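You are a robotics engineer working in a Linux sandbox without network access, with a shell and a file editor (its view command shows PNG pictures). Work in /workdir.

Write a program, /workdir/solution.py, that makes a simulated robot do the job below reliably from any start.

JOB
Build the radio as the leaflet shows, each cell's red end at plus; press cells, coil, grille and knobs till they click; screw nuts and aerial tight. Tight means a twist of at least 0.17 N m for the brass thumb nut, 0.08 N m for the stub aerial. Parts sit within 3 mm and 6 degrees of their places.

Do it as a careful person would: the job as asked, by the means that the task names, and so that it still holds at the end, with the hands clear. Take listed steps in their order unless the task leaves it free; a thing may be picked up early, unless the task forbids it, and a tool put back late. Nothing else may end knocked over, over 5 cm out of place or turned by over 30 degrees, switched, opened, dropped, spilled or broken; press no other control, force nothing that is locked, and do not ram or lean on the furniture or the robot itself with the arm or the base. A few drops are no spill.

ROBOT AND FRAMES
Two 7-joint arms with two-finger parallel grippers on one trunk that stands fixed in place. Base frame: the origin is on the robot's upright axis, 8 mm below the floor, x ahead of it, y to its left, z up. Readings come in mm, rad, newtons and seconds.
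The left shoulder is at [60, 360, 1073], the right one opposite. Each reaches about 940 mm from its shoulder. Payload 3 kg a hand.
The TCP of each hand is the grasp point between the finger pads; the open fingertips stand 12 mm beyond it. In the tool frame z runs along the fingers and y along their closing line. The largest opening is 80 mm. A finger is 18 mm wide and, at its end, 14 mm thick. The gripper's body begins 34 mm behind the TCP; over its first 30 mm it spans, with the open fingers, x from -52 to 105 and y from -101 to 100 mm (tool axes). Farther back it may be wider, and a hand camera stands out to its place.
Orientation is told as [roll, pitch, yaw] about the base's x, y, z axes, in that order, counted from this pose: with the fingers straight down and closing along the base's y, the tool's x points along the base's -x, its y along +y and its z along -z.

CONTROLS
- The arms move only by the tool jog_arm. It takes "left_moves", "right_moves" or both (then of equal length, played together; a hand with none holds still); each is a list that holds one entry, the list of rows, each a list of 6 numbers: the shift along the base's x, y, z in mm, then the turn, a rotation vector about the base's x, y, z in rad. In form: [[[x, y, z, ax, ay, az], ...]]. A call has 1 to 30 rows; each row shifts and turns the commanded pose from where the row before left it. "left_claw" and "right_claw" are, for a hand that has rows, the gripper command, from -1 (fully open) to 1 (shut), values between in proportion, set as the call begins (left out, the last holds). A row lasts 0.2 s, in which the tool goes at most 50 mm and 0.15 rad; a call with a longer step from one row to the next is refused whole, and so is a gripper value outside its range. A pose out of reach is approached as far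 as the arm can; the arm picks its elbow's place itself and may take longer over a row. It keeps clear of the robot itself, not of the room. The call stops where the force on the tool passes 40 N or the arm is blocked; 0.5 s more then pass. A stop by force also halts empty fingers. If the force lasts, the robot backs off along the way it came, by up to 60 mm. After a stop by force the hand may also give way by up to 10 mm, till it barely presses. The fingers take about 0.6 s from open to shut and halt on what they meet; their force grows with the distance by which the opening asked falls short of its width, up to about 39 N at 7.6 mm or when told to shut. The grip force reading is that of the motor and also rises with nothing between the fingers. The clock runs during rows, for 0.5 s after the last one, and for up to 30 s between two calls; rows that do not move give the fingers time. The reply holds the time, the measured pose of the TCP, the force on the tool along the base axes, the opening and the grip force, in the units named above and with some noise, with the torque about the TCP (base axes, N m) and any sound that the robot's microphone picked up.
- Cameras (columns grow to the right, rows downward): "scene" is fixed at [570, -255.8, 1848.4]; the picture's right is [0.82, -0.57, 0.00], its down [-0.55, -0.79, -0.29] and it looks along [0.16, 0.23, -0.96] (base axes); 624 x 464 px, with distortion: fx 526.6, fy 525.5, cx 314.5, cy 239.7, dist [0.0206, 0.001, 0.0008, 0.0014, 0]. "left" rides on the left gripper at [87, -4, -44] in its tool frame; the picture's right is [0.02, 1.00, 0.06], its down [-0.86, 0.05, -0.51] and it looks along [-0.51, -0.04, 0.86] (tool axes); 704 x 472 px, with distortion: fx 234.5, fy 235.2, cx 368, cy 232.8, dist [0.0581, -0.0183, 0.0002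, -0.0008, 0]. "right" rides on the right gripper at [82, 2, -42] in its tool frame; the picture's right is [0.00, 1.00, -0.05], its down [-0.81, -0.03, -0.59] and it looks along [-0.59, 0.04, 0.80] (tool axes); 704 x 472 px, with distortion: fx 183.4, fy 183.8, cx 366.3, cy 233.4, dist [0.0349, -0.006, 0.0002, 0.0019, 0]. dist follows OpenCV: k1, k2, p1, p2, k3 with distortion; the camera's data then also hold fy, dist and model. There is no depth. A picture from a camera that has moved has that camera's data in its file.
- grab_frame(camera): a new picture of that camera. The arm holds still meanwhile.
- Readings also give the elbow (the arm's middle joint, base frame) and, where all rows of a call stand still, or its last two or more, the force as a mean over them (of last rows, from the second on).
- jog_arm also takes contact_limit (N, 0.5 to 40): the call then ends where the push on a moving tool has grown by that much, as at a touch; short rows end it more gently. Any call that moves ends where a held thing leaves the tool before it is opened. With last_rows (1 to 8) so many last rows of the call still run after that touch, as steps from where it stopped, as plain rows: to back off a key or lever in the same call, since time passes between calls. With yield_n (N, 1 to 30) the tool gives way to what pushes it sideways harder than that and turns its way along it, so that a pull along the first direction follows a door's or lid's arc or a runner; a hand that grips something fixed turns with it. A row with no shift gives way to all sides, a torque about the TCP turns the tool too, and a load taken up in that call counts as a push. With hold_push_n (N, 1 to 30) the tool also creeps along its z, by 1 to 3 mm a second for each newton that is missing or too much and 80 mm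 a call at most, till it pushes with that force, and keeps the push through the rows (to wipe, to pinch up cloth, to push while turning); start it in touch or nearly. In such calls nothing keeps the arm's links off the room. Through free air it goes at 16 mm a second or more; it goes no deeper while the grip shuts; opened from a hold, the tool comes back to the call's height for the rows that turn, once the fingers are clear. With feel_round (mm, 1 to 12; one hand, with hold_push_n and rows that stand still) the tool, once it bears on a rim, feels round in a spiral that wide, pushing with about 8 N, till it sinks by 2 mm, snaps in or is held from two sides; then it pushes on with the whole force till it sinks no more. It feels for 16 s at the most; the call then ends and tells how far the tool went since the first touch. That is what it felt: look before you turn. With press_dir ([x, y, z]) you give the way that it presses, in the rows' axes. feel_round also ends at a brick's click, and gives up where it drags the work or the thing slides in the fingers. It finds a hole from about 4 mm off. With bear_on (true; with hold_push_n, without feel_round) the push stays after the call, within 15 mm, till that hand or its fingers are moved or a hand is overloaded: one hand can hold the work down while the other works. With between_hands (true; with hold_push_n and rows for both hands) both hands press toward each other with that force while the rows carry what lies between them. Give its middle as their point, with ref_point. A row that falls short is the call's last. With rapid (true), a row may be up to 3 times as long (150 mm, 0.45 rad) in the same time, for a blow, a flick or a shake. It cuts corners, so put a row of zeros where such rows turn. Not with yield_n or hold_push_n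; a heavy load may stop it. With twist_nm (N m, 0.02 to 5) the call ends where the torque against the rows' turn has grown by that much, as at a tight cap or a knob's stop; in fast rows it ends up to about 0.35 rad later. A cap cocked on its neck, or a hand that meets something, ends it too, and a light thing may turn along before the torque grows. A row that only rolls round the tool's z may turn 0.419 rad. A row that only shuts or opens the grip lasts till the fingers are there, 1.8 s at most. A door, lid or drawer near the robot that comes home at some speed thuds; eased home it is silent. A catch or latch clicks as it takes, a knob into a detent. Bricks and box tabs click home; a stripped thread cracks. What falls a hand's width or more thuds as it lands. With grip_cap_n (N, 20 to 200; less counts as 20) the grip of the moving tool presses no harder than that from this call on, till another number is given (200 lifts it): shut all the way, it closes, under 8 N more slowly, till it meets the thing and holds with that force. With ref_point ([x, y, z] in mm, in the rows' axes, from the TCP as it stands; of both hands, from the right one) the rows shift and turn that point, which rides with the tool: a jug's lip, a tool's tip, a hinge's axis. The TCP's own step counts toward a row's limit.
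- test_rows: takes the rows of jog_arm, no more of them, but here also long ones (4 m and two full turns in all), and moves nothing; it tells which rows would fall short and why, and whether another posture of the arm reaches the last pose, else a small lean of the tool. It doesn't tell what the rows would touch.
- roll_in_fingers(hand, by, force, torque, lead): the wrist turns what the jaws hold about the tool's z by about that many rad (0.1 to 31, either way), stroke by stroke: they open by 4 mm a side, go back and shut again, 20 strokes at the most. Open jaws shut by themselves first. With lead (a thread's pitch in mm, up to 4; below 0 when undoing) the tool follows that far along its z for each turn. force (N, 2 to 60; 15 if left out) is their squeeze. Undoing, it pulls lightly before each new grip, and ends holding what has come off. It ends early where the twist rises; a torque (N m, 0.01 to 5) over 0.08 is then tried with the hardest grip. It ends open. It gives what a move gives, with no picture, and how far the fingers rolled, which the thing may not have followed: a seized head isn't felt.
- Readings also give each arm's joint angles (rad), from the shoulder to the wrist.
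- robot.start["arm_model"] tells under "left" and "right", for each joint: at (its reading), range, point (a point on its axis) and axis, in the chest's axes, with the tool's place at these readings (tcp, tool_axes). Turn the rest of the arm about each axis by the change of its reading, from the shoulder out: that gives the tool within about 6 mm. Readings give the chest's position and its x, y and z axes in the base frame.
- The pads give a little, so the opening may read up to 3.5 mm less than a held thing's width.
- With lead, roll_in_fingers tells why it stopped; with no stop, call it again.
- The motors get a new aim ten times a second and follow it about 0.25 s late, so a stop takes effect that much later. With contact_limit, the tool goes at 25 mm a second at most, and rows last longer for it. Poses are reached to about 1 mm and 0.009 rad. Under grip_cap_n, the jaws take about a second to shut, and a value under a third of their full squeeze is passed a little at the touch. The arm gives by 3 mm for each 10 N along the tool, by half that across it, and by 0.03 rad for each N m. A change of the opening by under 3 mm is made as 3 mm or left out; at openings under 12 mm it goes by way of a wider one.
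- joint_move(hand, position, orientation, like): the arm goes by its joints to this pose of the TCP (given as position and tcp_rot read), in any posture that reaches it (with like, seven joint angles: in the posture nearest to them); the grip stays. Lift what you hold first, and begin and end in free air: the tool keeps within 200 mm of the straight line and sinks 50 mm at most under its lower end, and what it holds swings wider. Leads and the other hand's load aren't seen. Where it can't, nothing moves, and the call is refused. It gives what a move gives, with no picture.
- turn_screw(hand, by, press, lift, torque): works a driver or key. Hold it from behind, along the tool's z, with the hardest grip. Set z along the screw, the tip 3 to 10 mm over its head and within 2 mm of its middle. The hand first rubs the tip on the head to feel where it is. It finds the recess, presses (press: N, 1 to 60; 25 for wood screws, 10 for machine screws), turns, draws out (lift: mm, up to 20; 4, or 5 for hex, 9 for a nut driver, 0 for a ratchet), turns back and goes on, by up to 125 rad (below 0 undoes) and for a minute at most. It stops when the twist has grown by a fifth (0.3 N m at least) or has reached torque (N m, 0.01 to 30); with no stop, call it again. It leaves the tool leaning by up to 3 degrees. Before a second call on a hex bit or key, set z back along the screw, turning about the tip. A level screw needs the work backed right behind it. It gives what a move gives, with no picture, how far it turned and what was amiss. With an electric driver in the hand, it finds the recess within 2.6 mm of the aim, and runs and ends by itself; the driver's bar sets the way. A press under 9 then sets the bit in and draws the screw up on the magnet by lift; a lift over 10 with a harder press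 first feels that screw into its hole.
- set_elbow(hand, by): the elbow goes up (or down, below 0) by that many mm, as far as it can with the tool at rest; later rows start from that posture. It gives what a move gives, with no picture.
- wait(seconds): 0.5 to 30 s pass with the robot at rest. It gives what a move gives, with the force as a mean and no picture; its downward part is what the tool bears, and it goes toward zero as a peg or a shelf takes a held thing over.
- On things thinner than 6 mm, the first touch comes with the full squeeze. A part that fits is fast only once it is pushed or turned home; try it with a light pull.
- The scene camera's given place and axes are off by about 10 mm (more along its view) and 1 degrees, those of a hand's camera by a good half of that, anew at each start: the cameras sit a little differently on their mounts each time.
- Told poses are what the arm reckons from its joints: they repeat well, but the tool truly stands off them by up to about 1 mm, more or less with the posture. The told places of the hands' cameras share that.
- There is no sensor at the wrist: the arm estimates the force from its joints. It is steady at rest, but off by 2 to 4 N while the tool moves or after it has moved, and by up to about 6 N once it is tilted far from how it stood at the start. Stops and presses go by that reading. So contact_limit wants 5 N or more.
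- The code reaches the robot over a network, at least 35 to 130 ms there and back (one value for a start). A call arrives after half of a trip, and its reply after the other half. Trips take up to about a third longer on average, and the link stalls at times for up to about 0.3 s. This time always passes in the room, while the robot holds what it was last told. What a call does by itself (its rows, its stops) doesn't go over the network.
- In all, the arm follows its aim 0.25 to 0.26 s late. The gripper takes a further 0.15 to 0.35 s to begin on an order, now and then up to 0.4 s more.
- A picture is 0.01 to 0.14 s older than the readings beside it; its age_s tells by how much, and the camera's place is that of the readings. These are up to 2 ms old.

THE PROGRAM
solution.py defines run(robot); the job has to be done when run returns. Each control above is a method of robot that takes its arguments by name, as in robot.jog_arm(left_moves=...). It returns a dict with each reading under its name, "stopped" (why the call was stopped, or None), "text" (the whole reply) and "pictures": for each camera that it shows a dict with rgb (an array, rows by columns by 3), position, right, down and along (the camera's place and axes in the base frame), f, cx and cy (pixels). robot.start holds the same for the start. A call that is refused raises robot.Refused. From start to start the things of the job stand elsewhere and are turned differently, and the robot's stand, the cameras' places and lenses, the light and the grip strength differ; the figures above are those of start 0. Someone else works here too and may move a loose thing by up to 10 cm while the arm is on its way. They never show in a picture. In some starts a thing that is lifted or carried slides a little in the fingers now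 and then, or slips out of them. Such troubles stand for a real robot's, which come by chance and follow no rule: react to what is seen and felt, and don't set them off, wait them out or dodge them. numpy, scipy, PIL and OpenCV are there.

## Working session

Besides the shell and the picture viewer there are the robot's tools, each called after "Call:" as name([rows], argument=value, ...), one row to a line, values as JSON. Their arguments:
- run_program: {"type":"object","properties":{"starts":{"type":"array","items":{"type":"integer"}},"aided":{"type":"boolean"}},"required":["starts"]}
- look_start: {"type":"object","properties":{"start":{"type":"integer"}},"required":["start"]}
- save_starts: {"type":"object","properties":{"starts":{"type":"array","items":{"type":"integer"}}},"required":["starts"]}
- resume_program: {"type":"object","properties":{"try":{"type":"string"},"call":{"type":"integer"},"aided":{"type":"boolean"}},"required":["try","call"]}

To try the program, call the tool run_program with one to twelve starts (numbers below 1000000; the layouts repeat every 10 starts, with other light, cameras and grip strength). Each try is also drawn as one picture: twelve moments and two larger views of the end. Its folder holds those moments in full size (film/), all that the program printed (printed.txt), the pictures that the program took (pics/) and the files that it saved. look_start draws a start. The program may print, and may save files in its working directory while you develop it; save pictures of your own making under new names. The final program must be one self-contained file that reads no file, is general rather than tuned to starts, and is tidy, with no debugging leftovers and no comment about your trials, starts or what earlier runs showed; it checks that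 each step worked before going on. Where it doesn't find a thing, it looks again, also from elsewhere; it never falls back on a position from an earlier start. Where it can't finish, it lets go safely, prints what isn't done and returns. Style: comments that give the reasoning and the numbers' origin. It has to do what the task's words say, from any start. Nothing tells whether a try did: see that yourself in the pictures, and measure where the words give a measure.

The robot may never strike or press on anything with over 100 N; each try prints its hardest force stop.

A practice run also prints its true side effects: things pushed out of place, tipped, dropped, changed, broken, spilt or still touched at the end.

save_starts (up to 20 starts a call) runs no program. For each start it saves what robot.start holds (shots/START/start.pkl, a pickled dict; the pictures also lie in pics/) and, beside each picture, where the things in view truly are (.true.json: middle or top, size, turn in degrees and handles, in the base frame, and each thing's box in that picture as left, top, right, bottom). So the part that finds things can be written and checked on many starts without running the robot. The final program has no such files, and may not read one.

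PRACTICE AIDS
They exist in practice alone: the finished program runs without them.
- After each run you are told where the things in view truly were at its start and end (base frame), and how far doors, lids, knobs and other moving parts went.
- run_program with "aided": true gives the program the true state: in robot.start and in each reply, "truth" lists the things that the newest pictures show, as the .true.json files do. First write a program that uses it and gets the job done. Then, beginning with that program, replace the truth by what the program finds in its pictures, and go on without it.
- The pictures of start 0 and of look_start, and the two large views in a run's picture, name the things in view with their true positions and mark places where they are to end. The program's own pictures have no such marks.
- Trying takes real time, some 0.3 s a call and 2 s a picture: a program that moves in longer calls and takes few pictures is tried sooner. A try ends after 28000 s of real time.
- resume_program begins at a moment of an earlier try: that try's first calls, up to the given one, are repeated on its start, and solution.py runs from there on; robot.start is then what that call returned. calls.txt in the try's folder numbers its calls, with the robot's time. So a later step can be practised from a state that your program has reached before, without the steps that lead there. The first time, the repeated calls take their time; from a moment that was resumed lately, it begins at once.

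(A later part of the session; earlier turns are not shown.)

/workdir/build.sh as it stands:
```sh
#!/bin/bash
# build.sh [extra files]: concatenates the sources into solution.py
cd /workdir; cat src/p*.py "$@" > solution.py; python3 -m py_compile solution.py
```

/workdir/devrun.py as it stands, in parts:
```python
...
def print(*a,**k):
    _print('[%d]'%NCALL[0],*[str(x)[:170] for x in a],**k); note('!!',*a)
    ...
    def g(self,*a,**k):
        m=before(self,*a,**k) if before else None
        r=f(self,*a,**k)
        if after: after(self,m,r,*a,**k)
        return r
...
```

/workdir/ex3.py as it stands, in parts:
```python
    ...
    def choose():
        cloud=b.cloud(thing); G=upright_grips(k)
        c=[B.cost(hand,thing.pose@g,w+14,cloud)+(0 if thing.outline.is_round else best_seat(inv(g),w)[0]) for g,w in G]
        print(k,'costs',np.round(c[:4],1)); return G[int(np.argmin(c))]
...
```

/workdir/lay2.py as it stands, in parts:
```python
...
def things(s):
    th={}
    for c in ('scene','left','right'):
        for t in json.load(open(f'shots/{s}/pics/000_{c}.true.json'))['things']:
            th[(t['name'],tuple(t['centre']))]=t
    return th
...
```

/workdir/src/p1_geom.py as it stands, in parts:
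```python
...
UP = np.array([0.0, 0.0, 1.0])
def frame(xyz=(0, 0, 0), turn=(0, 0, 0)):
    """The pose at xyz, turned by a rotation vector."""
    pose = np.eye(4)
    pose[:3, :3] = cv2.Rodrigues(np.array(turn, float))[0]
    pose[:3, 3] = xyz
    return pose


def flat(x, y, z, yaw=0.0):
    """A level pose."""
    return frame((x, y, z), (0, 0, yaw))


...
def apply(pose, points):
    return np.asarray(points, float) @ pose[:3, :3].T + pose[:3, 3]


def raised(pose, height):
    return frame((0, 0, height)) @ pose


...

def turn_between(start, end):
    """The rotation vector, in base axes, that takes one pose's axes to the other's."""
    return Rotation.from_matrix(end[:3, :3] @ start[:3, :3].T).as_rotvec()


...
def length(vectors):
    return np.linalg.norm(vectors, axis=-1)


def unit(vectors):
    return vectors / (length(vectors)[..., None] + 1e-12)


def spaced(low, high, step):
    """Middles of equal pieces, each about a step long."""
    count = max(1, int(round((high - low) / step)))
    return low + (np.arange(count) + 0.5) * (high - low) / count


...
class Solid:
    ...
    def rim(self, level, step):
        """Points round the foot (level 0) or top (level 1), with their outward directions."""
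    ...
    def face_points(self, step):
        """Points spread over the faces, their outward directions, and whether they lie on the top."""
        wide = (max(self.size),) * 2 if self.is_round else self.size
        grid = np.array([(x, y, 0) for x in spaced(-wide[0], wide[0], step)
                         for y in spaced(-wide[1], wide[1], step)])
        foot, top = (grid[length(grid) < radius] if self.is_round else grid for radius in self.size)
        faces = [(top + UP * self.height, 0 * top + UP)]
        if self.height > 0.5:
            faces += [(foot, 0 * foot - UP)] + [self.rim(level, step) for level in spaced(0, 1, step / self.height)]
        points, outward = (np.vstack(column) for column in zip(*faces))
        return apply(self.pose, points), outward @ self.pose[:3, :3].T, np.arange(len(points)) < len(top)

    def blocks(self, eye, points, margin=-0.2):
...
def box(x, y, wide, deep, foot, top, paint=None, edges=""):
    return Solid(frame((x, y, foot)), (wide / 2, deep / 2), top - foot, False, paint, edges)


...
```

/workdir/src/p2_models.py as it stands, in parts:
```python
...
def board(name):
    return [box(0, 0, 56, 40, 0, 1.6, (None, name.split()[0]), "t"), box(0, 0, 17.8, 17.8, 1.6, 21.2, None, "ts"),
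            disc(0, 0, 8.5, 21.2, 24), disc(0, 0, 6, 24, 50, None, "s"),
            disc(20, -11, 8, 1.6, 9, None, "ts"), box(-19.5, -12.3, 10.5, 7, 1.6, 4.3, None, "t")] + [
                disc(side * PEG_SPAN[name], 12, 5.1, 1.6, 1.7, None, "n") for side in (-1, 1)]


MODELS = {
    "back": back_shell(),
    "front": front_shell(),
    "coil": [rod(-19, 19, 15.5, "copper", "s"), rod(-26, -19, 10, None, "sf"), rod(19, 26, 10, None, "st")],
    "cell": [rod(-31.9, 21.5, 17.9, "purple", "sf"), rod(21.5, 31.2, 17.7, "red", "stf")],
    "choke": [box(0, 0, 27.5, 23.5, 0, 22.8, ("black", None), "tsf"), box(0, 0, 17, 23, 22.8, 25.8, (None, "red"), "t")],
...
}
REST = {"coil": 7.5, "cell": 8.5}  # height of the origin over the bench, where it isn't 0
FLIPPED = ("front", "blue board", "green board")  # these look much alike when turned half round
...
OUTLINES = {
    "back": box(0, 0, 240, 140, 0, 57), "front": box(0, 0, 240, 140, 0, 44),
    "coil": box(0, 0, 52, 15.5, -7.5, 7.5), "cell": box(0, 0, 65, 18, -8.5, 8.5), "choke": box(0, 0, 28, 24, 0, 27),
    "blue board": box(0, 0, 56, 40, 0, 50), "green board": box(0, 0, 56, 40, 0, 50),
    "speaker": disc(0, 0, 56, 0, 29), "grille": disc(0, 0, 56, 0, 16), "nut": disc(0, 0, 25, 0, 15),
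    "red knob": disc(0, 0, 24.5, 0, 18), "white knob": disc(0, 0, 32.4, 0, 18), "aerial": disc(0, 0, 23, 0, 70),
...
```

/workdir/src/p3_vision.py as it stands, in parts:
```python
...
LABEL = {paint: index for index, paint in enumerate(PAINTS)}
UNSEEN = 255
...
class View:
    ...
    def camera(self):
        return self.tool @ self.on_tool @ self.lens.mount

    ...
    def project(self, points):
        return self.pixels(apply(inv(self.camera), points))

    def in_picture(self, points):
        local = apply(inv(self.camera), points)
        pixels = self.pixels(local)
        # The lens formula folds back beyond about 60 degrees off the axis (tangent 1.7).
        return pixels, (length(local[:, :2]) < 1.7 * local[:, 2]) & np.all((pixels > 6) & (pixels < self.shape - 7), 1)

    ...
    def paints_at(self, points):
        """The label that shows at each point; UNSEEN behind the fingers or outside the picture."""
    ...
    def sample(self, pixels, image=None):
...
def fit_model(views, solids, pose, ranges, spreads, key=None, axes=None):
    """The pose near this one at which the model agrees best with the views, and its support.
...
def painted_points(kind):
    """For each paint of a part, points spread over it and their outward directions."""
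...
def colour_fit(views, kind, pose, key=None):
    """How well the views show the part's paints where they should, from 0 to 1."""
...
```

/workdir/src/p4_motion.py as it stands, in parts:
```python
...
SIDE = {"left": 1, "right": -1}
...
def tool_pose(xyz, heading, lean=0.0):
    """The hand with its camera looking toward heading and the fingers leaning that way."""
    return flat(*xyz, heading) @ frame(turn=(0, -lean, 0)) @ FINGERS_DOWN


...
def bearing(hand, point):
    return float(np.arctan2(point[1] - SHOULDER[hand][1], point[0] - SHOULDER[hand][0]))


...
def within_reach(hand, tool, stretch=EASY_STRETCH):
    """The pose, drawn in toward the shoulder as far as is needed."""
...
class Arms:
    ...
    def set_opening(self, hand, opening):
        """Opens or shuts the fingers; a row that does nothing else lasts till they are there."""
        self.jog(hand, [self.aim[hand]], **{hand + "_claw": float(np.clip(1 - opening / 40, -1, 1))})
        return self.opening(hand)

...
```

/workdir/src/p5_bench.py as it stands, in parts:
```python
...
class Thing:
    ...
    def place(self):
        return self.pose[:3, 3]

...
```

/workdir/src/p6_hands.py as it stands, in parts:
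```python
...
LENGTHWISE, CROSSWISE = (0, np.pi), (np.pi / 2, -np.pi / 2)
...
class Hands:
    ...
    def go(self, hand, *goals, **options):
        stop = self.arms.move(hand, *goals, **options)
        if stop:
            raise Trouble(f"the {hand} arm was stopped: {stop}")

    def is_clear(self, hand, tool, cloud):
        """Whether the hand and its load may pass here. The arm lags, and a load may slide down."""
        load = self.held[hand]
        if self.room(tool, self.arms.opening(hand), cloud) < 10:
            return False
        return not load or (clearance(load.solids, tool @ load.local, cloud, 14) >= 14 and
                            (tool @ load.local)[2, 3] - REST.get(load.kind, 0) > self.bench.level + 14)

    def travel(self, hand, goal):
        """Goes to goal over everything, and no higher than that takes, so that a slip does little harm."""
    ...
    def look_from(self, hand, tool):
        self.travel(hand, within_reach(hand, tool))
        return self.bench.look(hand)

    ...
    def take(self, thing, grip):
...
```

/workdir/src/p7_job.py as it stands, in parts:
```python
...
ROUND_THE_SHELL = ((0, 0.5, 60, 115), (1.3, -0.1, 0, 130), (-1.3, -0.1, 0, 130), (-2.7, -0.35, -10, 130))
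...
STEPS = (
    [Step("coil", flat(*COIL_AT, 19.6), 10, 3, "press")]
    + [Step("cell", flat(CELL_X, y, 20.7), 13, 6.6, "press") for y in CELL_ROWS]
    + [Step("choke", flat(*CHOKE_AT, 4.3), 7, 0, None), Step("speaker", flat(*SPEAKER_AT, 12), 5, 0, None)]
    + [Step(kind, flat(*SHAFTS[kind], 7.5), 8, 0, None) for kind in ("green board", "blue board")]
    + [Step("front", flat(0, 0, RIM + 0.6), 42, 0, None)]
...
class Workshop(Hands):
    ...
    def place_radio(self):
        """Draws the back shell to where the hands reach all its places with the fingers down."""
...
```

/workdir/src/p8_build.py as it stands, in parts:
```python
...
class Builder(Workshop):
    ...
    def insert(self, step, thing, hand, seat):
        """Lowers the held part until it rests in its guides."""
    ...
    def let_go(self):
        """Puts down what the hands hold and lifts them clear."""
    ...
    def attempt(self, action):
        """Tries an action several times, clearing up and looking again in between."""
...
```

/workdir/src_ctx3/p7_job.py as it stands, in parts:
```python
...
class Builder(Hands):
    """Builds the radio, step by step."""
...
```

Call:
run_program(starts=[0,1])

```text
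start 0: the program ran to its end; ended at 413 s after 243 calls; force stops 0; side effects: none; picture: runs/020_start0/film.png
truly, at the start (base frame, mm): radio back shell middle [747.0, -40.0, 766.0], turned -104.0 degrees; red choke middle [652.0, -223.0, 751.0], turned 122.0 degrees; round radio speaker middle [793.0, 118.0, 752.0], turned -81.0 degrees; blue radio board middle [784.0, 282.0, 762.0], turned -101.0 degrees; green radio board middle [846.0, 207.0, 762.0], turned -83.0 degrees; radio front shell middle [901.0, -325.0, 759.0], turned -118.0 degrees; copper aerial coil middle [645.0, 253.0, 745.0], turned -68.0 degrees; purple laptop cell middle [600.0, 155.0, 746.0], turned -112.0 degrees; purple laptop cell middle [675.0, 170.0, 746.0], turned -102.0 degrees; brass thumb nut middle [629.0, -186.0, 745.0], turned -92.0 degrees; brass thumb nut middle [594.0, -290.0, 745.0], turned -104.0 degrees; black speaker grille middle [906.0, 108.0, 745.0], turned -114.0 degrees; red radio knob middle [736.0, 136.0, 746.0], turned -97.0 degrees; white radio knob middle [766.0, -273.0, 746.0], turned -51.0 degrees; stub aerial middle [658.0, -370.0, 772.0], turned -116.0 degrees
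truly, at the end (base frame, mm): radio back shell middle [651.0, -30.0, 766.0], turned -90.0 degrees; red choke middle [652.0, -223.0, 751.0], turned 122.0 degrees; round radio speaker middle [793.0, 118.0, 752.0], turned -81.0 degrees; blue radio board middle [784.0, 282.0, 762.0], turned -101.0 degrees; green radio board middle [846.0, 207.0, 762.0], turned -83.0 degrees; radio front shell middle [901.0, -325.0, 759.0], turned -118.0 degrees; copper aerial coil middle [700.0, 32.0, 758.0], turned -90.0 degrees; purple laptop cell middle [694.0, -50.0, 758.0], turned -89.0 degrees; purple laptop cell middle [683.0, 67.0, 758.0], turned -105.0 degrees; brass thumb nut middle [629.0, -186.0, 745.0], turned -92.0 degrees; brass thumb nut middle [594.0, -290.0, 745.0], turned -104.0 degrees; black speaker grille middle [906.0, 108.0, 745.0], turned -114.0 degrees; red radio knob middle [736.0, 136.0, 746.0], turned -97.0 degrees; white radio knob middle [766.0, -273.0, 746.0], turned -51.0 degrees; stub aerial middle [658.0, -370.0, 772.0], turned -116.0 degrees; round silver motor middle [631.0, -574.0, 764.0], turned -84.0 degrees
[141] Trying again: the left arm was stopped: stopped in row 8 (left hand): the held thing left the tool; the commanded pose is now the measured one.
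[162] Trying again: the cell isn't to be seen.
[182] Trying again: the cell isn't to be seen.
[202] Trying again: the cell isn't to be seen.
[222] Trying again: the cell isn't to be seen.
[242] Trying again: the cell isn't to be seen.
[242] Given up: no attempt worked.
[243] Not fitted: cell, choke, speaker, green board, blue board, front, nut, nut, grille, red knob, white knob, aerial

start 1: the program ran to its end; ended at 1131 s after 551 calls; force stops 0; side effects: none; picture: runs/020_start1/film.png
truly, at the start (base frame, mm): radio back shell middle [792.0, 18.0, 761.0], turned -107.0 degrees; red choke middle [742.0, -220.0, 746.0], turned 34.0 degrees; round radio speaker middle [802.0, 250.0, 747.0], turned -89.0 degrees; blue radio board middle [743.0, 330.0, 757.0], turned -69.0 degrees; green radio board middle [843.0, 332.0, 757.0], turned -126.0 degrees; radio front shell middle [867.0, -260.0, 754.0], turned -79.0 degrees; copper aerial coil middle [596.0, -109.0, 740.0], turned 83.0 degrees; purple laptop cell middle [577.0, 107.0, 741.0], turned 110.0 degrees; purple laptop cell middle [669.0, 302.0, 741.0], turned -89.0 degrees; brass thumb nut middle [581.0, 284.0, 740.0], turned -76.0 degrees; brass thumb nut middle [672.0, -138.0, 740.0], turned -60.0 degrees; black speaker grille middle [889.0, 253.0, 740.0], turned -84.0 degrees; red radio knob middle [648.0, 232.0, 741.0], turned -102.0 degrees; white radio knob middle [642.0, -248.0, 741.0], turned -76.0 degrees; stub aerial middle [663.0, -320.0, 767.0], turned -57.0 degrees; porcelain lamp holder middle [736.0, 548.0, 747.0], turned -123.0 degrees
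truly, at the end (base frame, mm): radio back shell middle [711.0, 30.0, 761.0], turned -107.0 degrees; round radio speaker middle [729.0, 89.0, 759.0], turned -75.0 degrees; blue radio board middle [673.0, 28.0, 765.0], turned -106.0 degrees; green radio board middle [654.0, -34.0, 765.0], turned -107.0 degrees; radio front shell middle [712.0, 31.0, 770.0], turned -107.0 degrees; brass thumb nut middle [690.0, 143.0, 785.0], turned -80.0 degrees; brass thumb nut middle [731.0, -82.0, 785.0], turned -46.0 degrees; black speaker grille middle [956.0, 264.0, 740.0], turned -82.0 degrees; red radio knob middle [648.0, 232.0, 741.0], turned -102.0 degrees; white radio knob middle [642.0, -248.0, 741.0], turned -76.0 degrees; stub aerial middle [663.0, -320.0, 767.0], turned -57.0 degrees; round silver motor middle [627.0, -552.0, 759.0], turned -122.0 degrees; teal block battery middle [692.0, -462.0, 756.0], turned -116.0 degrees; porcelain lamp holder middle [736.0, 548.0, 747.0], turned -123.0 degrees; white phone charger middle [753.0, -547.0, 746.0], turned -55.0 degrees; porcelain lamp holder middle [739.0, 624.0, 747.0], turned -105.0 degrees
[205] Trying again: the green board isn't where it was.
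[228] Trying again: the green board isn't where it was.
[449] Trying again: the grille isn't where it was.
[470] Trying again: there is no way to move the grille.
[490] Trying again: there is no way to move the grille.
[510] Trying again: there is no way to move the grille.
[530] Trying again: there is no way to move the grille.
[550] Trying again: there is no way to move the grille.
[550] Given up: no attempt worked.
[551] Not fitted: grille, red knob, white knob, aerial
```

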